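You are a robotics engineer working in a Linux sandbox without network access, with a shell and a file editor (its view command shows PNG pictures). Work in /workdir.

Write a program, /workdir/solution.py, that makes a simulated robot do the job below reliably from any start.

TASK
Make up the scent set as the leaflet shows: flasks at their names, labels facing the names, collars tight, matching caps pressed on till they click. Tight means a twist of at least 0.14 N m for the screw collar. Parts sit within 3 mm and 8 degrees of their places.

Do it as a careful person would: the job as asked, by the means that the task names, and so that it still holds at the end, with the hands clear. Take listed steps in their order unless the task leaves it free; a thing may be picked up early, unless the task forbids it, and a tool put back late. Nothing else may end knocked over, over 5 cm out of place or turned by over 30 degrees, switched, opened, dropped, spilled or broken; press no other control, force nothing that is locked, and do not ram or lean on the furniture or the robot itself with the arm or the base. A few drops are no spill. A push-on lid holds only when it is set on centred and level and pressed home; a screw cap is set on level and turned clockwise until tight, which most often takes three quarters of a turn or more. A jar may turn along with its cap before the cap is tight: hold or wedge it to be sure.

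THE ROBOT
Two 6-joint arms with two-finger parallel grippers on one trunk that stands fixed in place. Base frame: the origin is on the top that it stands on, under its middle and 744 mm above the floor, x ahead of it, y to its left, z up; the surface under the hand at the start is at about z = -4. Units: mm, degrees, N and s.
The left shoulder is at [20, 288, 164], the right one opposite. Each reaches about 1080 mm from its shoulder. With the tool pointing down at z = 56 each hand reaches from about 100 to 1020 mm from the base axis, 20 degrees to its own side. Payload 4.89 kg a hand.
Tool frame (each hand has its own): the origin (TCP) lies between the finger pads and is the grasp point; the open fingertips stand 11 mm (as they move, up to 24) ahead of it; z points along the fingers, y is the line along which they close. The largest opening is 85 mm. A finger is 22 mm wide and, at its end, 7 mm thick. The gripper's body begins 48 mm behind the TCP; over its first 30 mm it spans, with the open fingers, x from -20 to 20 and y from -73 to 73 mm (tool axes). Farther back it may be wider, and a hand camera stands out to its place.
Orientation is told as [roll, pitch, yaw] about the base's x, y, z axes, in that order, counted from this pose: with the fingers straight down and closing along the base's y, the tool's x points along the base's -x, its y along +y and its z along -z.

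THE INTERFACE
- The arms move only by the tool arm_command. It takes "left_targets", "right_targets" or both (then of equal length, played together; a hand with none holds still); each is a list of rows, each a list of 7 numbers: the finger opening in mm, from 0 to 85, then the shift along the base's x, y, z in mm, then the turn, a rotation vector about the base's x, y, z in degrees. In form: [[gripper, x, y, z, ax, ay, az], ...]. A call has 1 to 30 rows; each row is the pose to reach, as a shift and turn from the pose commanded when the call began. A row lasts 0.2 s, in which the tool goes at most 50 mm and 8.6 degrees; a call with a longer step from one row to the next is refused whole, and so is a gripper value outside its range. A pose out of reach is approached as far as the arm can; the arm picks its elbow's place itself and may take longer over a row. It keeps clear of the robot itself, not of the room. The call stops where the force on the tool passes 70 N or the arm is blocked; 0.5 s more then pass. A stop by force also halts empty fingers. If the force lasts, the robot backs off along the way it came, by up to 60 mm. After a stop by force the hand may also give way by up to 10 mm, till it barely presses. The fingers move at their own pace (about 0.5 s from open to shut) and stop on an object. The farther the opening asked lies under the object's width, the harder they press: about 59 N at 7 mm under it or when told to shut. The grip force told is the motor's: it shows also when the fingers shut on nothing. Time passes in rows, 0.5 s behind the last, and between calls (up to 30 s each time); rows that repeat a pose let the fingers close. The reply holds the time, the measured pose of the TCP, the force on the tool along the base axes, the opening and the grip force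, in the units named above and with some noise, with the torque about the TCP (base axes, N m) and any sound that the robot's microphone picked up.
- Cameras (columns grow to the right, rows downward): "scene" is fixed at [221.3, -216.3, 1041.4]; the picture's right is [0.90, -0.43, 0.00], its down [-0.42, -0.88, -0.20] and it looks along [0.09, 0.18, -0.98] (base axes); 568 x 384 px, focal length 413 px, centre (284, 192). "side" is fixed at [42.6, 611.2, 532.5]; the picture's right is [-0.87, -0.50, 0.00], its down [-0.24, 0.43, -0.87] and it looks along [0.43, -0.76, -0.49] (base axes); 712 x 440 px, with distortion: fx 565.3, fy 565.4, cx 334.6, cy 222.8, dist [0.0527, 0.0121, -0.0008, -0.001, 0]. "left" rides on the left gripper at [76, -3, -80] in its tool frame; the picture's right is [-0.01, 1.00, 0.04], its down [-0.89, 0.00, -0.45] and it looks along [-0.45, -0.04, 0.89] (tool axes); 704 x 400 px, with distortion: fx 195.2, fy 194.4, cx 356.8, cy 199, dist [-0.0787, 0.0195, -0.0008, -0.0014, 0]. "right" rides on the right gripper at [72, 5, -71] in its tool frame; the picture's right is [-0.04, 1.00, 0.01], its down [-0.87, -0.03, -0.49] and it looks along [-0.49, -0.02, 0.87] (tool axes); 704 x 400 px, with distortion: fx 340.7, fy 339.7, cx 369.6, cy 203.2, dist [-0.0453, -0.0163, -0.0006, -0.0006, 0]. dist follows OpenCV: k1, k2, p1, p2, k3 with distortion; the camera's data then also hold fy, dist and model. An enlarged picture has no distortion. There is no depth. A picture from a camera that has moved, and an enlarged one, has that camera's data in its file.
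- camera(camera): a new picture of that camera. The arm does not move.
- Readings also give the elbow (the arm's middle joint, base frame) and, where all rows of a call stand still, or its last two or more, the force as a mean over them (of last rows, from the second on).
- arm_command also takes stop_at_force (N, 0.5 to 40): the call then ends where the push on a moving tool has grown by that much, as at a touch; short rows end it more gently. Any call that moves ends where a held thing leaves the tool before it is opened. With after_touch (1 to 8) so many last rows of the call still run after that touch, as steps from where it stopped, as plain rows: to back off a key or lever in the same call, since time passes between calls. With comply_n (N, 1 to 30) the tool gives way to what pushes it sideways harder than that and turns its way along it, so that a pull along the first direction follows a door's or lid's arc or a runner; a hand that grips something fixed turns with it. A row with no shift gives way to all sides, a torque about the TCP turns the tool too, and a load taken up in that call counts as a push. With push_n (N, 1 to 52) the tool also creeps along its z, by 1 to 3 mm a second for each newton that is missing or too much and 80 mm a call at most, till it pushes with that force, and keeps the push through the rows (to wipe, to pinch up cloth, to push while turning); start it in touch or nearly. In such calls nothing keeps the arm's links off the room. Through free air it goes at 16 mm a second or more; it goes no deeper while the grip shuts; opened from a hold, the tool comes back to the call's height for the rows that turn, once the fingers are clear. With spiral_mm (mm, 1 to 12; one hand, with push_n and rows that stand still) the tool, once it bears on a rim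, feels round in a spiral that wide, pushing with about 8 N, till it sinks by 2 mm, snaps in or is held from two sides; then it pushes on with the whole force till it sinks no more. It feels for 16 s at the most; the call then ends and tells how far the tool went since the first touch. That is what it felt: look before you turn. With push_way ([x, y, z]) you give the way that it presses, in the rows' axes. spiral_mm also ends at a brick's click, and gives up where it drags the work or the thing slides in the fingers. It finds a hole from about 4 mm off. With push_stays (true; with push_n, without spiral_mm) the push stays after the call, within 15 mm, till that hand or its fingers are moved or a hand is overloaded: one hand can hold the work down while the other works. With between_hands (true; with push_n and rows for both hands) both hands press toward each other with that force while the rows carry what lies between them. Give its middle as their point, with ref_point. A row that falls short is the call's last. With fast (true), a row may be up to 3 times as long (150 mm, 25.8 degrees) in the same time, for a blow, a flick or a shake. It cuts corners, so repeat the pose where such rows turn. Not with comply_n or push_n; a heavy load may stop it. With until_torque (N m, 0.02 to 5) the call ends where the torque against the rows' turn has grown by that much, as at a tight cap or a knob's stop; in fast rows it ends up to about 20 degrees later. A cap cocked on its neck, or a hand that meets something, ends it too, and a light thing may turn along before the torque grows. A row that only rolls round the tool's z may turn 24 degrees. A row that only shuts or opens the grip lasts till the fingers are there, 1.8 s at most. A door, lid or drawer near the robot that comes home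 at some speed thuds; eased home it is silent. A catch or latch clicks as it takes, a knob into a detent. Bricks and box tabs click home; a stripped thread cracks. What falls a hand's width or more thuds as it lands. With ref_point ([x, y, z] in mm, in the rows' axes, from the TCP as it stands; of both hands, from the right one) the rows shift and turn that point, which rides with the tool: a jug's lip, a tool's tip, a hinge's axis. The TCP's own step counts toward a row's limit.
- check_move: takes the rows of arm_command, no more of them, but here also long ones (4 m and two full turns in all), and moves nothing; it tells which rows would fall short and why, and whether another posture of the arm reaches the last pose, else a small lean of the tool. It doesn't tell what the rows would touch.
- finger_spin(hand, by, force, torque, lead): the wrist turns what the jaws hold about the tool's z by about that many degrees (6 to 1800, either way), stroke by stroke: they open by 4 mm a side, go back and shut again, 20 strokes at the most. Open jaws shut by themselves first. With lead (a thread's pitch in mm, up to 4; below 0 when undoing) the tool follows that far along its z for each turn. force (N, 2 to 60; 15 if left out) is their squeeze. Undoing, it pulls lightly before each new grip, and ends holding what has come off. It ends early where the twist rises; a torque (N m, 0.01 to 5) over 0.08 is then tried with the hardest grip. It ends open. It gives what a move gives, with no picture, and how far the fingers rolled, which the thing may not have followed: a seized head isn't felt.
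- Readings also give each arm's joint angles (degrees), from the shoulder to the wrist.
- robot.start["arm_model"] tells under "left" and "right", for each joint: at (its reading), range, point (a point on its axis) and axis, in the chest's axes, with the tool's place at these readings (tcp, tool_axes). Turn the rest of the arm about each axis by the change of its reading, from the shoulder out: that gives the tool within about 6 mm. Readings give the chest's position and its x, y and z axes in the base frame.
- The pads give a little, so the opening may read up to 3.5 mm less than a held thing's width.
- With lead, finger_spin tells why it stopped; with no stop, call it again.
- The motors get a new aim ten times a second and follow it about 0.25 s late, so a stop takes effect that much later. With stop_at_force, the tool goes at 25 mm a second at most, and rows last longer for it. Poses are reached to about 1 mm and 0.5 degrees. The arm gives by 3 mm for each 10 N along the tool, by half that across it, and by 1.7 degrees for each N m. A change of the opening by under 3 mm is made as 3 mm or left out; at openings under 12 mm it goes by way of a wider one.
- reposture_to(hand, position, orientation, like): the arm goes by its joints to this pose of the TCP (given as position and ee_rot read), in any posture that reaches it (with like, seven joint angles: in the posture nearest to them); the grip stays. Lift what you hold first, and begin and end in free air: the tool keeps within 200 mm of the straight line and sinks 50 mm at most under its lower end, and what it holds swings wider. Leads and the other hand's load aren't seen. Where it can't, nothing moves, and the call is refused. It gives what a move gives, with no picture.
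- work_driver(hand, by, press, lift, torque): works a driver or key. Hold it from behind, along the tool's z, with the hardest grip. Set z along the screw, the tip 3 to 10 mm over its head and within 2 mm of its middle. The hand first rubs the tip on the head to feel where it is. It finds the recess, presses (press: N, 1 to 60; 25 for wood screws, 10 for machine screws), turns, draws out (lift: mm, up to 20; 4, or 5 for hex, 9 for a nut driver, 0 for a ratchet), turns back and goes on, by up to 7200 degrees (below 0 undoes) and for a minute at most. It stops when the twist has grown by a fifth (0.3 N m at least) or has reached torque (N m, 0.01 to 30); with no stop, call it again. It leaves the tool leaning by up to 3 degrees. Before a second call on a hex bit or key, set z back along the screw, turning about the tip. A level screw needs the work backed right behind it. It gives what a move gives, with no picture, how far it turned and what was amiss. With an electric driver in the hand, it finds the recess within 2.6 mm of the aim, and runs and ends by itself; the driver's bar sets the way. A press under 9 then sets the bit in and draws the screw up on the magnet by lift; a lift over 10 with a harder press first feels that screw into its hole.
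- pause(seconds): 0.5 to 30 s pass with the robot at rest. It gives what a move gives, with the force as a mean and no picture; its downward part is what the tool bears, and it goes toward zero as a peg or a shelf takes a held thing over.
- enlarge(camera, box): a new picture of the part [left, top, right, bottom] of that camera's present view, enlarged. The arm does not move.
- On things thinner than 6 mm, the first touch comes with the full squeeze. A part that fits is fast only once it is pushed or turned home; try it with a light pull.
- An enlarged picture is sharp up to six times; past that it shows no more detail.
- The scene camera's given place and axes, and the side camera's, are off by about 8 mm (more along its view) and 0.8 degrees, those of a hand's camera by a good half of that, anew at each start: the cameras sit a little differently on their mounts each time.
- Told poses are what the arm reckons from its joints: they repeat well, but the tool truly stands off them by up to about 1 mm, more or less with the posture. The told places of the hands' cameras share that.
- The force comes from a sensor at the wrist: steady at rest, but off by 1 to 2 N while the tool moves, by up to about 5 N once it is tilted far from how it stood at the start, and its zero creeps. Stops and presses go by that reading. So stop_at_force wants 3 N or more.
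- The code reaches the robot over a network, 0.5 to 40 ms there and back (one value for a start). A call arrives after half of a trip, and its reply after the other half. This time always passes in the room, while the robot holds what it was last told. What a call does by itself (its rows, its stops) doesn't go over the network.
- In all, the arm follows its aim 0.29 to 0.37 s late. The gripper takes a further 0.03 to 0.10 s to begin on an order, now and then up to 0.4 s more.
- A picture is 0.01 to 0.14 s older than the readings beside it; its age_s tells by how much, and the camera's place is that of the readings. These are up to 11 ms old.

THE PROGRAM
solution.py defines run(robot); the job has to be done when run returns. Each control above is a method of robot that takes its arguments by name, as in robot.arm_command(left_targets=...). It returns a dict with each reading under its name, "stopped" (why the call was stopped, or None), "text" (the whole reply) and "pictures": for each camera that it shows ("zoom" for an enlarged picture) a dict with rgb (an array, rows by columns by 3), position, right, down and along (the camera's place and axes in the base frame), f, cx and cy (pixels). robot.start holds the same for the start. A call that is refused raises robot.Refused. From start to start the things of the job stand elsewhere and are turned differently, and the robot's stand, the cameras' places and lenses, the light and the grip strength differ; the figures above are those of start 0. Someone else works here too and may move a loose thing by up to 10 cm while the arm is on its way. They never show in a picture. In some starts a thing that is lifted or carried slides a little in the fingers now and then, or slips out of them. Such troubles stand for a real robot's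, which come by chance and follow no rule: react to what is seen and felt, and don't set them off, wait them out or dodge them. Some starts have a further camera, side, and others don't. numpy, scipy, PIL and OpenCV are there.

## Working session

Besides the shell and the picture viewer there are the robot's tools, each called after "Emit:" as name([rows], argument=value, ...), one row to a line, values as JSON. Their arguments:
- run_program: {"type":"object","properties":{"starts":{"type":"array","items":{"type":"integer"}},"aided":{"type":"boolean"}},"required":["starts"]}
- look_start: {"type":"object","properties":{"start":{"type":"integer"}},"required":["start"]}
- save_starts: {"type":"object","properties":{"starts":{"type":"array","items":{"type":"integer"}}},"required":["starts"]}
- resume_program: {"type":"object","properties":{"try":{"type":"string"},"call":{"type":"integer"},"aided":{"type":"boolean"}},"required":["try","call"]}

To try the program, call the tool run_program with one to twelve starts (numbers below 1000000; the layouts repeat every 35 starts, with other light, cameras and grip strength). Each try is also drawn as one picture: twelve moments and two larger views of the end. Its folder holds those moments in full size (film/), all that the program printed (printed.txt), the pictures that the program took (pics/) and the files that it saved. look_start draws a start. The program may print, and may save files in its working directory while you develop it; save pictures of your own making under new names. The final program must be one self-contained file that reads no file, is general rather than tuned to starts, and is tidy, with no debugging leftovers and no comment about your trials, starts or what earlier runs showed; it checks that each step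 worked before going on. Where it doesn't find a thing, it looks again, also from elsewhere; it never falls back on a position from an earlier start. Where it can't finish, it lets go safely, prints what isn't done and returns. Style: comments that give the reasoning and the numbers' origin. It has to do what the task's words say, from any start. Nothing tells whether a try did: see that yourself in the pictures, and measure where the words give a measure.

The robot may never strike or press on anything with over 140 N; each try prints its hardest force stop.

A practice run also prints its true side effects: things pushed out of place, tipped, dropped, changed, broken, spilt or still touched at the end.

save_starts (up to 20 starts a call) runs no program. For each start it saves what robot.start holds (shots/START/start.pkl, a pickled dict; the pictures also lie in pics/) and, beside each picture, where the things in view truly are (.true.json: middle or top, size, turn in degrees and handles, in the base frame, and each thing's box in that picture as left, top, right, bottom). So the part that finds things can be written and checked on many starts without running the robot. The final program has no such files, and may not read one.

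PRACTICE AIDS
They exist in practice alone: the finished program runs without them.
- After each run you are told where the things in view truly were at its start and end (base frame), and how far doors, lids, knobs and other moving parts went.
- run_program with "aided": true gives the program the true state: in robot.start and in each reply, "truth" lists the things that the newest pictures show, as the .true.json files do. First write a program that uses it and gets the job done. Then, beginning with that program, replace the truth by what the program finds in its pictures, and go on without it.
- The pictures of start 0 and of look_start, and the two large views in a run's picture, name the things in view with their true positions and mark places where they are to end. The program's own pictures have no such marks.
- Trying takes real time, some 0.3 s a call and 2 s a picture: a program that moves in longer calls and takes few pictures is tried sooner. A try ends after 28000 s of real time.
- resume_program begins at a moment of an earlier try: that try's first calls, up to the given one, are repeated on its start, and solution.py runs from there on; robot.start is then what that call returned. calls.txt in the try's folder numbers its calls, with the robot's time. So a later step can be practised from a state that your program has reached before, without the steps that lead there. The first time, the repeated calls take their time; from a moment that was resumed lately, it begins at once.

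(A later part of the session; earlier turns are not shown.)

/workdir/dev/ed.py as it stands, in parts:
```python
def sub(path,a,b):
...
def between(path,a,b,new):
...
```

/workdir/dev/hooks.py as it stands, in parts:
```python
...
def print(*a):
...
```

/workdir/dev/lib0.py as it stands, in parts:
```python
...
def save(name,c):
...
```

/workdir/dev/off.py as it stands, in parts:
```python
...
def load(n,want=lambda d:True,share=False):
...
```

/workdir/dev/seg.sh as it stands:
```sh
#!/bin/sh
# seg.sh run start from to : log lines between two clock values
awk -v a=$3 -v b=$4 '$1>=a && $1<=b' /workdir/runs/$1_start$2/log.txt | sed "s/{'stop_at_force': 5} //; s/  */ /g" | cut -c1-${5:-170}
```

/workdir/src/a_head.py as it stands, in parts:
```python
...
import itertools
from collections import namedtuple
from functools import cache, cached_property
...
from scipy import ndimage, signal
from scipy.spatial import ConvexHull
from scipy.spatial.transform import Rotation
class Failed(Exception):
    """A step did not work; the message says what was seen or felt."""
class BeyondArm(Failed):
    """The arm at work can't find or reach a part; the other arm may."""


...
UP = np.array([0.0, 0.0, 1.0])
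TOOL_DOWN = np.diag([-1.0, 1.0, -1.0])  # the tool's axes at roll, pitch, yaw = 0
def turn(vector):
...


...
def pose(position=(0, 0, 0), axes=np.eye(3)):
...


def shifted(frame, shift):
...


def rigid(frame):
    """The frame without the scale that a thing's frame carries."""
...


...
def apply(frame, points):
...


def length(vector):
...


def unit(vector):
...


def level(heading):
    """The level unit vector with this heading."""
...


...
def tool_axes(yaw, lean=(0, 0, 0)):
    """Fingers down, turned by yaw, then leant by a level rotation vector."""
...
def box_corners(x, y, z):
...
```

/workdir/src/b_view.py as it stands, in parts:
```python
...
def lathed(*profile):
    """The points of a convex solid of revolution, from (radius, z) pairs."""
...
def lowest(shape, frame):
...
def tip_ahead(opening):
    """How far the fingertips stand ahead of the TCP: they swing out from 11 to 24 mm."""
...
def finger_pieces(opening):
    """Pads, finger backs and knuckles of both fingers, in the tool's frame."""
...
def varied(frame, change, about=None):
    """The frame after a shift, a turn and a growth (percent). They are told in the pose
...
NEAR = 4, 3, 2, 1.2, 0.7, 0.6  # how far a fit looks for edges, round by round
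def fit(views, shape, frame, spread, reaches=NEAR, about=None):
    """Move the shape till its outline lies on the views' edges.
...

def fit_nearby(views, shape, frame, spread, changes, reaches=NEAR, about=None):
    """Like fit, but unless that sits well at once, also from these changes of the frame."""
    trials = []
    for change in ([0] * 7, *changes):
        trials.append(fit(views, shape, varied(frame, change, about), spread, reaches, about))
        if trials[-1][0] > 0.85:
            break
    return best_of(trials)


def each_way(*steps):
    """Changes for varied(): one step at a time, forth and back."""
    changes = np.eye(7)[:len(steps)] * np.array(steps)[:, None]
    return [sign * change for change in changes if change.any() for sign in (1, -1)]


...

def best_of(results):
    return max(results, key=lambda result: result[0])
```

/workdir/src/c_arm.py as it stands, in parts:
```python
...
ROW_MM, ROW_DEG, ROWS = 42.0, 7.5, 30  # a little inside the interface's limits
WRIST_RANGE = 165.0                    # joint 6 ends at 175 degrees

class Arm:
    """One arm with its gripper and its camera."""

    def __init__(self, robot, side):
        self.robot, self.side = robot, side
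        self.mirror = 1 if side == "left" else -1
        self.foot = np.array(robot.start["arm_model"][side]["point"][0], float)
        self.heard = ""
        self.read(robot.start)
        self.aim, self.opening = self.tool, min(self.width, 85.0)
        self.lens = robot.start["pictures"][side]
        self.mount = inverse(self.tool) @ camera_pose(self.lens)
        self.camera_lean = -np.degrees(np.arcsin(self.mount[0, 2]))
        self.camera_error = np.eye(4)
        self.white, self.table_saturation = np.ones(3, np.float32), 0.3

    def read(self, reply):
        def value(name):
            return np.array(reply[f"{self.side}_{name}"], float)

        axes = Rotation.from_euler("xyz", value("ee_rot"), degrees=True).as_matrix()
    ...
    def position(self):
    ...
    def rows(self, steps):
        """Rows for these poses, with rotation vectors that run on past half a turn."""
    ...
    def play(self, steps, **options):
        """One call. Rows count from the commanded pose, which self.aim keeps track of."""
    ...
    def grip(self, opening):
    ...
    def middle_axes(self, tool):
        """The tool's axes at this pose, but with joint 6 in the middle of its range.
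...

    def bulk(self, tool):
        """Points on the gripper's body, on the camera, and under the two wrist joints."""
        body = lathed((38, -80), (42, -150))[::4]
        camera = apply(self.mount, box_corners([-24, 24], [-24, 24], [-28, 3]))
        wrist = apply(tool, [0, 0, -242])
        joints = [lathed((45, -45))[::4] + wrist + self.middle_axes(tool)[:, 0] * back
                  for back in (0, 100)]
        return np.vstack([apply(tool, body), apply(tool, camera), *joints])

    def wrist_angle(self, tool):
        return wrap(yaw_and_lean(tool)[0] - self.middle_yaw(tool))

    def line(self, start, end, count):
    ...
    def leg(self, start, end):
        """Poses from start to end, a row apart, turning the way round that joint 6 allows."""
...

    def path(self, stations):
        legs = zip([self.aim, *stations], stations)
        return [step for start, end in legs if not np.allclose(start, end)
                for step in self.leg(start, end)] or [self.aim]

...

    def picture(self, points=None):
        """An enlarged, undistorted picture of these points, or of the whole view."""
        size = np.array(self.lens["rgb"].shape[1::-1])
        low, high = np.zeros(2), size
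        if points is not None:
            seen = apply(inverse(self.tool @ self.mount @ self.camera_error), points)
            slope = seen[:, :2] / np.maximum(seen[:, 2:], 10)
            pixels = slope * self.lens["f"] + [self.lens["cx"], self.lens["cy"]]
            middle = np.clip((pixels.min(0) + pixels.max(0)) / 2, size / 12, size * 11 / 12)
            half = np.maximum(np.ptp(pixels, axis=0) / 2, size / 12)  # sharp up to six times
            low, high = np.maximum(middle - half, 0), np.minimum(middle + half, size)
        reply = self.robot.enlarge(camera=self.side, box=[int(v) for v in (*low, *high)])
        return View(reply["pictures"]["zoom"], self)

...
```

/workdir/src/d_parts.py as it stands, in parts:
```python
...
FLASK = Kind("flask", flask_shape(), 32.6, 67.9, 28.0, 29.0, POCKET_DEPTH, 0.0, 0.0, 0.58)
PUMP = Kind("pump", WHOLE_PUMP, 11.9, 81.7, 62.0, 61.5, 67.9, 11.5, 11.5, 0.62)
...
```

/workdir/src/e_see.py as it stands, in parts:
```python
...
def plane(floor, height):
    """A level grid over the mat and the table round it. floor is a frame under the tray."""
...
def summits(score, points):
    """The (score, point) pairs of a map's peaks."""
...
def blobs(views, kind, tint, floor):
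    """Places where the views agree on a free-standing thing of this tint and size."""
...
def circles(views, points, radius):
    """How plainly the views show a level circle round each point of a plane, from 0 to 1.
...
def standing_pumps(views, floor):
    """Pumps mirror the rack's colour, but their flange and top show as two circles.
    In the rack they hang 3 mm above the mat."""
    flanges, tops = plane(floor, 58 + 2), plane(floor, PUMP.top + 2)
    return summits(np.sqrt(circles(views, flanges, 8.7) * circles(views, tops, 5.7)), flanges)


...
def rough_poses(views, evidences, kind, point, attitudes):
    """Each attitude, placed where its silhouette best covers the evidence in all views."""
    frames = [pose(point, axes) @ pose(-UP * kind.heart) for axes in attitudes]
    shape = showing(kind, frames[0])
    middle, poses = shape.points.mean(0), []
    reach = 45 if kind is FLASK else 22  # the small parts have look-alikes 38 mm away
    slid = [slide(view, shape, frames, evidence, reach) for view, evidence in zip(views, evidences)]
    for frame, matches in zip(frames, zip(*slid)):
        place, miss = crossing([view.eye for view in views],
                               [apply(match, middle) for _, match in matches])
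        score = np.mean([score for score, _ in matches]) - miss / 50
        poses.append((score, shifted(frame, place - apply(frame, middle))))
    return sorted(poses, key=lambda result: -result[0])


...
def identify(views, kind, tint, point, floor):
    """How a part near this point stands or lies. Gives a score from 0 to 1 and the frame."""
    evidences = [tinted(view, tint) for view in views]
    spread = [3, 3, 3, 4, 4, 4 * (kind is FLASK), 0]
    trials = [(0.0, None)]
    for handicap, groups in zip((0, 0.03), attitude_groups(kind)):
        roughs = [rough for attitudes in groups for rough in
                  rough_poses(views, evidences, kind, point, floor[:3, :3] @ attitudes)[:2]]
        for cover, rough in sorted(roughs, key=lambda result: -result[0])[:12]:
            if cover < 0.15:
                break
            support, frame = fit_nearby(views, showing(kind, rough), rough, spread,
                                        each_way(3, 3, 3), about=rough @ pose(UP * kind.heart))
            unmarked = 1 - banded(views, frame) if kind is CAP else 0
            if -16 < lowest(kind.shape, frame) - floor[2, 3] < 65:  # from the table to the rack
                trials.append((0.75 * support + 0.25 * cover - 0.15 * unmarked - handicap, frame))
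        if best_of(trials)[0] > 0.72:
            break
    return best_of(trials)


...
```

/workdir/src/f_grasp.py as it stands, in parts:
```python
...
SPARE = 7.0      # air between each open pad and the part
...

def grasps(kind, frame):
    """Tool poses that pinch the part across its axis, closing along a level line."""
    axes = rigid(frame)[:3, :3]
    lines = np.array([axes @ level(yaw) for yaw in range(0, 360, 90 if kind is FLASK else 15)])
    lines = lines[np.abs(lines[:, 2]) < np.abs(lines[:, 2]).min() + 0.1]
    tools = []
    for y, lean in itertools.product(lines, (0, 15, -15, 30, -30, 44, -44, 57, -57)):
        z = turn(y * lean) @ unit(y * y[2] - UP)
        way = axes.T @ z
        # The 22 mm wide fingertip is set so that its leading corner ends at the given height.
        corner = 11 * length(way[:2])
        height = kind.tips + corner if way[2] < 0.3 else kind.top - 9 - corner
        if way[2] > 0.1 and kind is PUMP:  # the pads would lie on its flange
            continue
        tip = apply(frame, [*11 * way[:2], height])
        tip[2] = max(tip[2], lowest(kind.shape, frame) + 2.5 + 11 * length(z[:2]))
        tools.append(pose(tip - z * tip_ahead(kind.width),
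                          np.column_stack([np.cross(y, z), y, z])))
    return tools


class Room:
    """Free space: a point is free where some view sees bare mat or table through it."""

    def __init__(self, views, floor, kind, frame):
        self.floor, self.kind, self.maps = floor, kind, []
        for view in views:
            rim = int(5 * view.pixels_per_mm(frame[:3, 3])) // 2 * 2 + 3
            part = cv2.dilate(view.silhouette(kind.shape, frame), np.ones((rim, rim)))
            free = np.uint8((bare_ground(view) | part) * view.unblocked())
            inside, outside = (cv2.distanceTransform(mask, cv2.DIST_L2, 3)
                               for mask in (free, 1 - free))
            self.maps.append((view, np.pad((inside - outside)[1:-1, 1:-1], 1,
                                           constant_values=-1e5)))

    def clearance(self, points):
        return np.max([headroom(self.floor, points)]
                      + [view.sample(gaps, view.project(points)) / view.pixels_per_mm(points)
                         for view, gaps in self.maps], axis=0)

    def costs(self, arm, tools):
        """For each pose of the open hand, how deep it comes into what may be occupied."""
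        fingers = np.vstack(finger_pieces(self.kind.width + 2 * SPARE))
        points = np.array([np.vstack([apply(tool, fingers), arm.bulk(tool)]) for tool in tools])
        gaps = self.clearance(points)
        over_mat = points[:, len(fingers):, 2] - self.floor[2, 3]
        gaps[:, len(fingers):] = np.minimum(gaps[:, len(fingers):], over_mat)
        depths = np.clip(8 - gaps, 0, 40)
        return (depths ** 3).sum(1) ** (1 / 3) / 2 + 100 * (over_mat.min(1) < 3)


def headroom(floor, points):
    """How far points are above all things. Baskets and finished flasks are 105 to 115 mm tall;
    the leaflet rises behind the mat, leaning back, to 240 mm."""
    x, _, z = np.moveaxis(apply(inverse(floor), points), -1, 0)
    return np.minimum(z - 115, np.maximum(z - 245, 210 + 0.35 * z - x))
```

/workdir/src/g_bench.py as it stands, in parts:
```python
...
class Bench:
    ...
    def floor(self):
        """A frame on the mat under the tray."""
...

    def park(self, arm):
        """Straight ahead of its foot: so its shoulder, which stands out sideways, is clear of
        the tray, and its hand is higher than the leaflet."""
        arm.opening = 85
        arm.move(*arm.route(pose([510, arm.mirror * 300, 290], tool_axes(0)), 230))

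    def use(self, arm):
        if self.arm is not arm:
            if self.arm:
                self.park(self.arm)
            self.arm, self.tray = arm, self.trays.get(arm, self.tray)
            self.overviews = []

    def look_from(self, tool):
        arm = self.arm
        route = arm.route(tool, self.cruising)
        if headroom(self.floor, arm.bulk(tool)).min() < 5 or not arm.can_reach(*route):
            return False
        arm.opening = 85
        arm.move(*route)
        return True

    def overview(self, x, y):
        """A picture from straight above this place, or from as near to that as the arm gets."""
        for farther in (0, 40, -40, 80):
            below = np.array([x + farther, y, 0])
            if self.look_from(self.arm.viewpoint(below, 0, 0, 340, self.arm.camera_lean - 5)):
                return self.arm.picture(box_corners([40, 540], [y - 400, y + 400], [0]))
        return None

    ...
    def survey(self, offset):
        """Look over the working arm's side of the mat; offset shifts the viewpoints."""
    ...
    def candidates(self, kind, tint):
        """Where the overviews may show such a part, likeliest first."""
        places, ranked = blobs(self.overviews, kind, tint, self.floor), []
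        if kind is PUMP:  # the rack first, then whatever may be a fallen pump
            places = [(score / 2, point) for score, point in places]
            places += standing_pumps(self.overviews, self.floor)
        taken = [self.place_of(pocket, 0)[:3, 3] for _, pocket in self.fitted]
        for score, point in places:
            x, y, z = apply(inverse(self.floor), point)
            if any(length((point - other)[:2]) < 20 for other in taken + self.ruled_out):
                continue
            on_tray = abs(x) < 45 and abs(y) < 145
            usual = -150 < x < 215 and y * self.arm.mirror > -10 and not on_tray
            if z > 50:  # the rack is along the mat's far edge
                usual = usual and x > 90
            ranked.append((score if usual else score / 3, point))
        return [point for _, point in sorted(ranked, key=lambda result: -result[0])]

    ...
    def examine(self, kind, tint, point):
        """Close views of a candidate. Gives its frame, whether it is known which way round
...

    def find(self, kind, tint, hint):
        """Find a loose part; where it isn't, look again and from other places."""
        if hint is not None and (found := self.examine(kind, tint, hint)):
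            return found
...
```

```bash
cd /workdir && python - <<'E'
from PIL import Image
import glob
ims=[]
for s in (2,28,31):
    f=sorted(glob.glob(f'shots/{s}/pics/*scene.png'))[0]
    ims.append(Image.open(f).convert('RGB'))
W=sum(i.width for i in ims);H=max(i.height for i in ims)
m=Image.new('RGB',(W,H));x=0
for i in ims: m.paste(i,(x,0));x+=i.width
m.save('dev/m1.png');print(m.size)
E
ls runs/016_start31 | head -8; ls runs/016_start31/pics | head -4; cat dev/show.py; dev/seg.sh 016 31 50 100; dev/seg.sh 016 2 196 217
```

```text
(1704, 384)
calls.txt
film
film.png
log.txt
pics
printed.txt
solution.py
v000.pkl
000_left.json
000_left.png
000_right.json
000_right.png
"""show.py run start:v,v,v start:v ... [crop]: the held part (or whole view)"""
exec(open('/workdir/dev/off.py').read())
ims=[];run=int(sys.argv[1])
for a in sys.argv[2:]:
    s,ns=a.split(':');ns=eval('['+ns+']')
    for v in load((run,int(s)),lambda d:d['n'] in ns):
        if v.tag in('pick','line_up','is_down'):
            c=v.project(apply(v.arm.tool,[0,0,28]));k=400/(75*v.pixels_per_mm(apply(v.arm.tool,[0,0,20])))
            im=cv2.warpAffine(v.raw[...,::-1],np.array([[-k,0,170+c[0]*k],[0,-k,200+c[1]*k]]),(340,400),flags=cv2.INTER_CUBIC)
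            cv2.putText(im,'%s:%d'%(s,v.n),(2,12),0,.42,(0,255,255),1);ims.append(im)
        else: ims.append(cv2.resize(draw(v,txt='%s:%d'%(s,v.n)),None,fx=.7,fy=.7,interpolation=cv2.INTER_AREA))
mont(ims,'dev/m1.png',max(1,1750//max(i.shape[1] for i in ims)))
 55 45 solve_camera left 6 [293.9 114.4 29.0] h5.0 t0.0 s 0.9858 miss 0.09
 77 78 identify flask rose [21, 23] [269.3 480.3 38.9] 0.75 [268.6 471.3 10.0] h-172.3 t90.0
 77 89 plan [261.3 522.8 19.7] y97 l44 cost 24.3 -> [381.6 131.7 56.3] y-84 l46 False
 89 92 > [261.5, 522.6, 57.7] F [0.7, 0.1, 1.2] w 46.4 {'stopped': 'touch'}
 89 92 rose flask: the hand met something on its way down to the flask
 98 112 identify flask rose [26, 28] [264.9 498.7 10.0] 0.80 [268.4 471.4 10.3] h-172.1 t89.9
 98 126 rose flask: the flask is out of the left arm's reach
 200 171 > [281.8, 32.9, 67.7] F [0.9, 0.9, -0.2] w 31.8 {'stopped': 'touch'}
 200 171 is_down True gap 1.6
 204 176 see_fitted v54 0.95 d[ 0.8 -0.4 0.0] r[ 0.0 0.0 -1.0]
 204 176 inspect [ 0.9 -0.4 0.0]
 204 176 ===== flask 2 True real 220
 216 192 identify flask amber [55, 57] [252.6 422.4 40.9] 0.68 [246.7 417.1 14.3] h177.9 t92.7
 216 205 amber flask: the flask is out of the left arm's reach
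```

View /workdir/dev/m1.png

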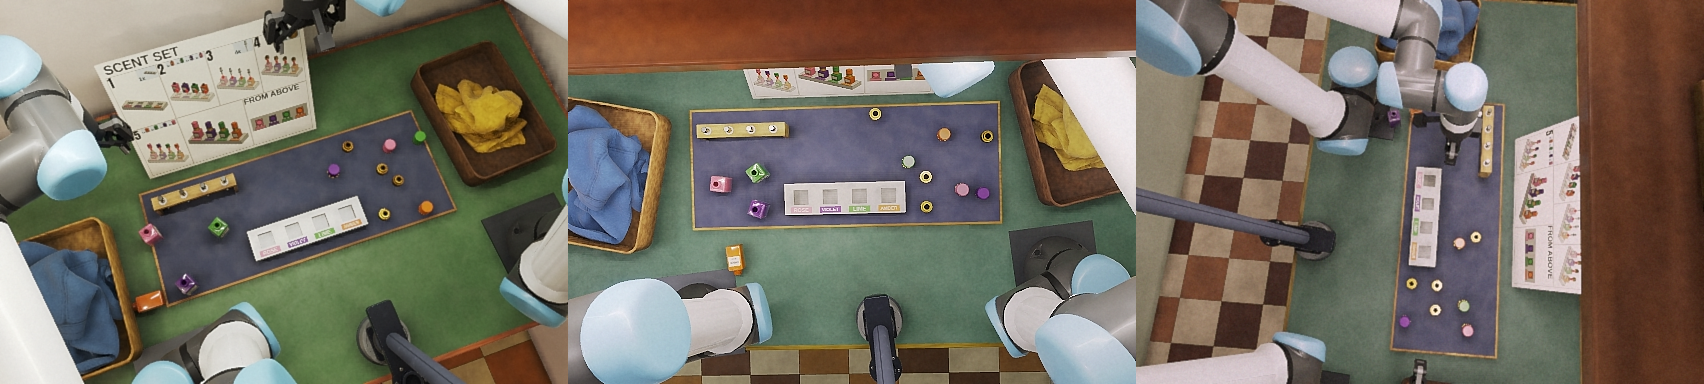

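```bash
cd /workdir && cp -r src /tmp/src_016 && cat > /tmp/edit1.py <<'E'
exec(open('/workdir/dev/ed.py').read())
sub('src/a_head.py','from scipy.spatial import ConvexHull','from scipy.spatial import ConvexHull, KDTree')
sub('src/a_head.py','from collections import namedtuple','from collections import Counter, namedtuple')
sub('src/a_head.py','''    """The arm at work can't find or reach a part; the other arm may."""''',
 '''    """The arm at work can't find a part or get at it; later it may, or the other arm may."""''')
between('src/b_view.py','def fit_nearby','def each_way','''def fit_nearby(views, shape, frame, spread, changes, reaches=NEAR, about=None):
    """Like fit, but unless that sits well at once, also from these changes of the frame.
    They count only where they do clearly better."""
    best = fit(views, shape, frame, spread, reaches, about)
    to_beat = best[0] + 0.05
    for change in changes:
        if best[0] > 0.85:
            break
        trial = fit(views, shape, varied(frame, change, about), spread, reaches, about)
        if trial[0] > to_beat:
            best, to_beat = trial, trial[0]
    return best


''')
# ---- arm
sub('src/c_arm.py','''        self.white, self.table_saturation = np.ones(3, np.float32), 0.3
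''','''        self.white, self.table_saturation = np.ones(3, np.float32), 0.3
        # Parked straight ahead of its foot, its shoulder, which stands out sideways, is clear of
        # the tray. The hand hangs higher than the leaflet, with its camera turned outward.
        self.parking = pose([510, self.mirror * 300, 290], tool_axes(-self.mirror * 90))
        self.other_hand = KDTree(self.hand(self.parking, 0) * [1, -1, 1])
''')
between('src/c_arm.py','    def bulk','    def wrist_angle','''    def bulk(self, tool):
        """Points on the gripper's body, on the camera, and on the two wrist joints."""
        body = lathed((38, -80), (42, -150))[::4]
        camera = apply(self.mount, box_corners([-24, 24], [-24, 24], [-28, 3]))
        joint = lathed((45, -45), (45, 45))[::4] + apply(tool, [0, 0, -242])
        return np.vstack([apply(tool, body), apply(tool, camera),
                          joint, joint + self.middle_axes(tool)[:, 0] * 100])

    def hand(self, tool, opening):
        return np.vstack([apply(tool, np.vstack(finger_pieces(opening))), self.bulk(tool)])

''')
between('src/c_arm.py','    def path','    def picture','''    def legs(self, stations):
        return [self.leg(start, end) for start, end in zip([self.aim, *stations], stations)
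                if not np.allclose(start, end)] or [[self.aim]]

    def can_follow(self, stations):
        """Ask the robot, and mind the other hand, parked as this one's mirror image."""
        if any(abs(self.wrist_angle(tool)) > WRIST_RANGE for tool in stations[2:]):
            return False
        legs = self.legs(stations)
        stride = sum(map(len, legs)) // (ROWS - len(legs)) + 1
        steps = [step for leg in legs for step in leg[::-stride][::-1]]
        points = np.vstack([self.hand(step, 85) for step in steps])
        if self.other_hand.query(points)[0].min() < 55:  # the points lie up to 90 mm apart
            return False
        try:
            reply = self.robot.check_move(**{f"{self.side}_targets": self.rows(steps)})
        except self.robot.Refused:
            return False
        return f"{self.side} hand would fall short" not in reply

    def move(self, *stations):
        steps = [step for leg in self.legs(stations) for step in leg]
        for first in range(0, len(steps), ROWS):
            reply = self.play(steps[first:first + ROWS])
            if reply["stopped"]:
                raise Failed(f"the {self.side} arm {reply['stopped']}")

    def feel(self, *stations, pace):
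        """Go on by pace mm a row till 5 N tell of a touch. Gives the height that is left."""
        steps = []
        for start, end in zip([self.aim, *stations], stations):
            count = int(length((end - start)[:3, 3]) / pace) + 2
            steps += [pose(place, end[:3, :3])
                      for place in np.linspace(start[:3, 3], end[:3, 3], count)[1:]]
        for first in range(0, len(steps), ROWS):
            if self.play(steps[first:first + ROWS], stop_at_force=5)["stopped"]:
                break
        return self.position[2] - stations[-1][2, 3]

    def routes(self, target, height):
        """Two ways over this height: the direct one, and one that turns the hand far out."""
        up, down = climb(self.aim, height), climb(target, height)[::-1]
        far_out = pose(self.parking[:3, 3], TOOL_DOWN)
        return [*up, *down, target], [*up, far_out, *down, target]

    def can_reach(self, target, height, *further):
        return any(self.can_follow([*route, *further]) for route in self.routes(target, height))

    def go(self, target, height, short=0):
        """Go to the target, or stop this much higher on the way down to it."""
        direct, roundabout = self.routes(target, height)
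        stations = direct if self.can_follow(direct) else roundabout
        if short:
            stations[-2:] = climb(target, target[2, 3] + short)[1:]
        self.move(*stations)

    def park(self):
        self.go(self.parking, 230)
        self.grip(0)

''')
sub('src/c_arm.py','''

class Arm:''','''LIFT = 50.0                            # straight up from a grasp: this frees the longest part


def climb(tool, height):
    """Two stations from a pose up to a height: straight up, then back along the tool.
    That takes a hand that leans in under the shoulder away from it."""
    way = max(height - tool[2, 3], 0)
    free = shifted(tool, UP * min(way, LIFT))
    return [free, shifted(free, tool[:3, 2] / tool[2, 2] * max(way - LIFT, 0))]


class Arm:''')
# ---- see
sub('src/e_see.py','''    flanges, tops = plane(floor, 58 + 2), plane(floor, PUMP.top + 2)
    return summits(np.sqrt(circles(views, flanges, 8.7) * circles(views, tops, 5.7)), flanges)''',
'''    flanges, hearts, tops = (plane(floor, z + 2.5) for z in (57.5, PUMP.heart, PUMP.top - 0.5))
    return summits(np.sqrt(circles(views, flanges, 8.7) * circles(views, tops, 5.7)), hearts)''')
sub('src/e_see.py','In the rack they hang 3 mm','In the rack they hang 2.5 mm')
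sub('src/e_see.py','''        for cover, rough in sorted(roughs, key=lambda result: -result[0])[:12]:
            if cover < 0.15:
                break
''','''        roughs = [rough for rough in ranked(roughs)[:12] if rough[0] > 0.15]
        if kind is PUMP:  # in the rack it mirrors the wood, and may hardly look pale
            roughs.append((0.3, pose(point, floor[:3, :3]) @ pose(-UP * kind.heart)))
        for cover, rough in roughs:
''')
sub('src/e_see.py','    return sorted(poses, key=lambda result: -result[0])','    return ranked(poses)')
sub('src/b_view.py','''def best_of(results):
    return max(results, key=lambda result: result[0])''','''def ranked(results):
    return sorted(results, key=lambda result: -result[0])


def best_of(results):
    return ranked(results)[0]''')
# ---- grasps
between('src/f_grasp.py','def grasps','class Room','''def span(kind, tool, frame):
    """The part's width along the closing line."""
    line = np.abs(tool[:3, 1] @ frame[:3, :2])
    return kind.width * (line.sum() if kind is FLASK else length(line))


def grasps(kind, frame, skew=0):
    """Tool poses that pinch the part across its axis. The closing line is level and square to
    a flask's faces, or off that by up to skew."""
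    axes, ground = rigid(frame)[:3, :3], lowest(kind.shape, frame)
    yaws = range(0, 360, 15)
    if kind is FLASK:
        yaws = np.unique(np.add.outer(range(0, 360, 90), [-skew, 0, skew]))
    lines = np.array([axes @ level(yaw) for yaw in yaws])
    slopes = np.degrees(np.arcsin(np.clip(np.abs(lines[:, 2]), 0, 1)))
    lines = lines[slopes < slopes.min() + max(skew + 1, 6)]
    tools = []
    for y, lean in itertools.product(lines, (0, 15, -15, 30, -30, 44, -44, 57, -57)):
        upward = unit(UP - y * y[2])
        z = turn(y * lean) @ -upward
        x, way = np.cross(y, z), axes.T @ z
        if way[2] > 0.1 and kind is PUMP:  # the pads would lie on its flange
            continue
        # The 22 mm wide fingertip is set so that its leading corner ends at the given height
        # on the part, and its lowest corner no less than 2.5 mm over the ground.
        corner = 11 * length(way[:2])
        height = kind.tips + corner if way[2] < 0.3 else kind.top - 9 - corner
        tip = apply(frame, [*11 * way[:2], height])
        least = ground + 2.5 + 11 * abs(x[2]) + (kind.width / 2 + 8) * abs(y[2])
        tip += upward * max(least - tip[2], 0) / upward[2]
        tools.append(pose(tip - z * tip_ahead(kind.width), np.column_stack([x, y, z])))
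    return tools


''')
between('src/f_grasp.py','    def costs','def headroom','''    def costs(self, arm, tools, frame):
        """For each pose of the hand, open round the part at this frame, how deep it comes into
        what may be occupied. Above 14 or so it touches what is there."""
        points = np.array([arm.hand(tool, span(self.kind, tool, frame) + 2 * SPARE)
                           for tool in tools])
        bulk = np.s_[:, len(np.vstack(finger_pieces(0))):]  # only the fingers may come low
        gaps, over_mat = self.clearance(points), points[bulk][..., 2] - self.floor[2, 3]
        gaps[bulk] = np.minimum(gaps[bulk], over_mat)
        depths = np.clip(8 - gaps, 0, 40)
        return (depths ** 3).sum(1) ** (1 / 3) / 2 + 100 * (over_mat.min(1) < 3)


''')
# ---- bench
between('src/g_bench.py','    def park','    def overview','''    def use(self, arm):
        if self.arm is not arm:
            if self.arm:
                self.arm.park()
            self.arm, self.tray = arm, self.trays.get(arm, self.tray)
            self.overviews = []

    def look_from(self, tool):
        arm = self.arm
        if headroom(self.floor, arm.bulk(tool)).min() < 5 or not arm.can_reach(tool, self.cruising):
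            return False
        arm.opening = 85
        try:
            arm.go(tool, self.cruising)
        except Failed as trouble:
            print(f"Looking about: {trouble}")
            return False
        return True

''')
between('src/g_bench.py','    def find',None,'''    def find(self, kind, tint, hints):
        """Find a loose part; where it isn't, look again and from other places."""
        for offset, count in ((None, 2), (0, 5), (90, 7))[0 if self.overviews else 1:]:
            if offset is not None:
                self.survey(offset)
            for point in hints + self.candidates(kind, tint)[:count]:
                self.ruled_out.append(point)
                if found := self.examine(kind, tint, point):
                    return found
            hints = []
        raise BeyondArm(f"the {self.arm.side} arm finds no {kind.name}")


''')
sub('src/g_bench.py','places, ranked = blobs(self.overviews, kind, tint, self.floor), []','places, likely = blobs(self.overviews, kind, tint, self.floor), []')
sub('src/g_bench.py','''            ranked.append((score if usual else score / 3, point))
        return [point for _, point in sorted(ranked, key=lambda result: -result[0])]''','''            likely.append((score if usual else score / 3, point))
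        return [point for _, point in ranked(likely)]''')
E
python /tmp/edit1.py && head -20 src/c_arm.py; python - <<'E'
import pickle,glob,numpy as np
P=[]
for f in glob.glob('/workdir/shots/*/start.pkl'):
    d=pickle.load(open(f,'rb'));P.append([*d['left_position'],*d['right_position'],d['left_ee_rot'][2],d['right_ee_rot'][2]])
P=np.array(P);print(len(P),P.min(0),P.max(0))
E
```

```text
# ---------------------------------------------------------------- arms

ROW_MM, ROW_DEG, ROWS = 42.0, 7.5, 30  # a little inside the interface's limits
WRIST_RANGE = 165.0                    # joint 6 ends at 175 degrees
LIFT = 50.0                            # straight up from a grasp: this frees the longest part


def climb(tool, height):
    """Two stations from a pose up to a height: straight up, then back along the tool.
    That takes a hand that leans in under the shoulder away from it."""
    way = max(height - tool[2, 3], 0)
    free = shifted(tool, UP * min(way, LIFT))
    return [free, shifted(free, tool[:3, 2] / tool[2, 2] * max(way - LIFT, 0))]


class Arm:
    """One arm with its gripper and its camera."""

    def __init__(self, robot, side):
        self.robot, self.side = robot, side
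37 [ 3.269e+02 -4.630e+01  1.680e+02  1.813e+02 -7.909e+02  1.681e+02
 -2.000e-01 -1.000e-01] [6.577e+02 5.896e+02 3.441e+02 6.537e+02 4.930e+01 3.584e+02 2.000e-01
 2.000e-01]
```

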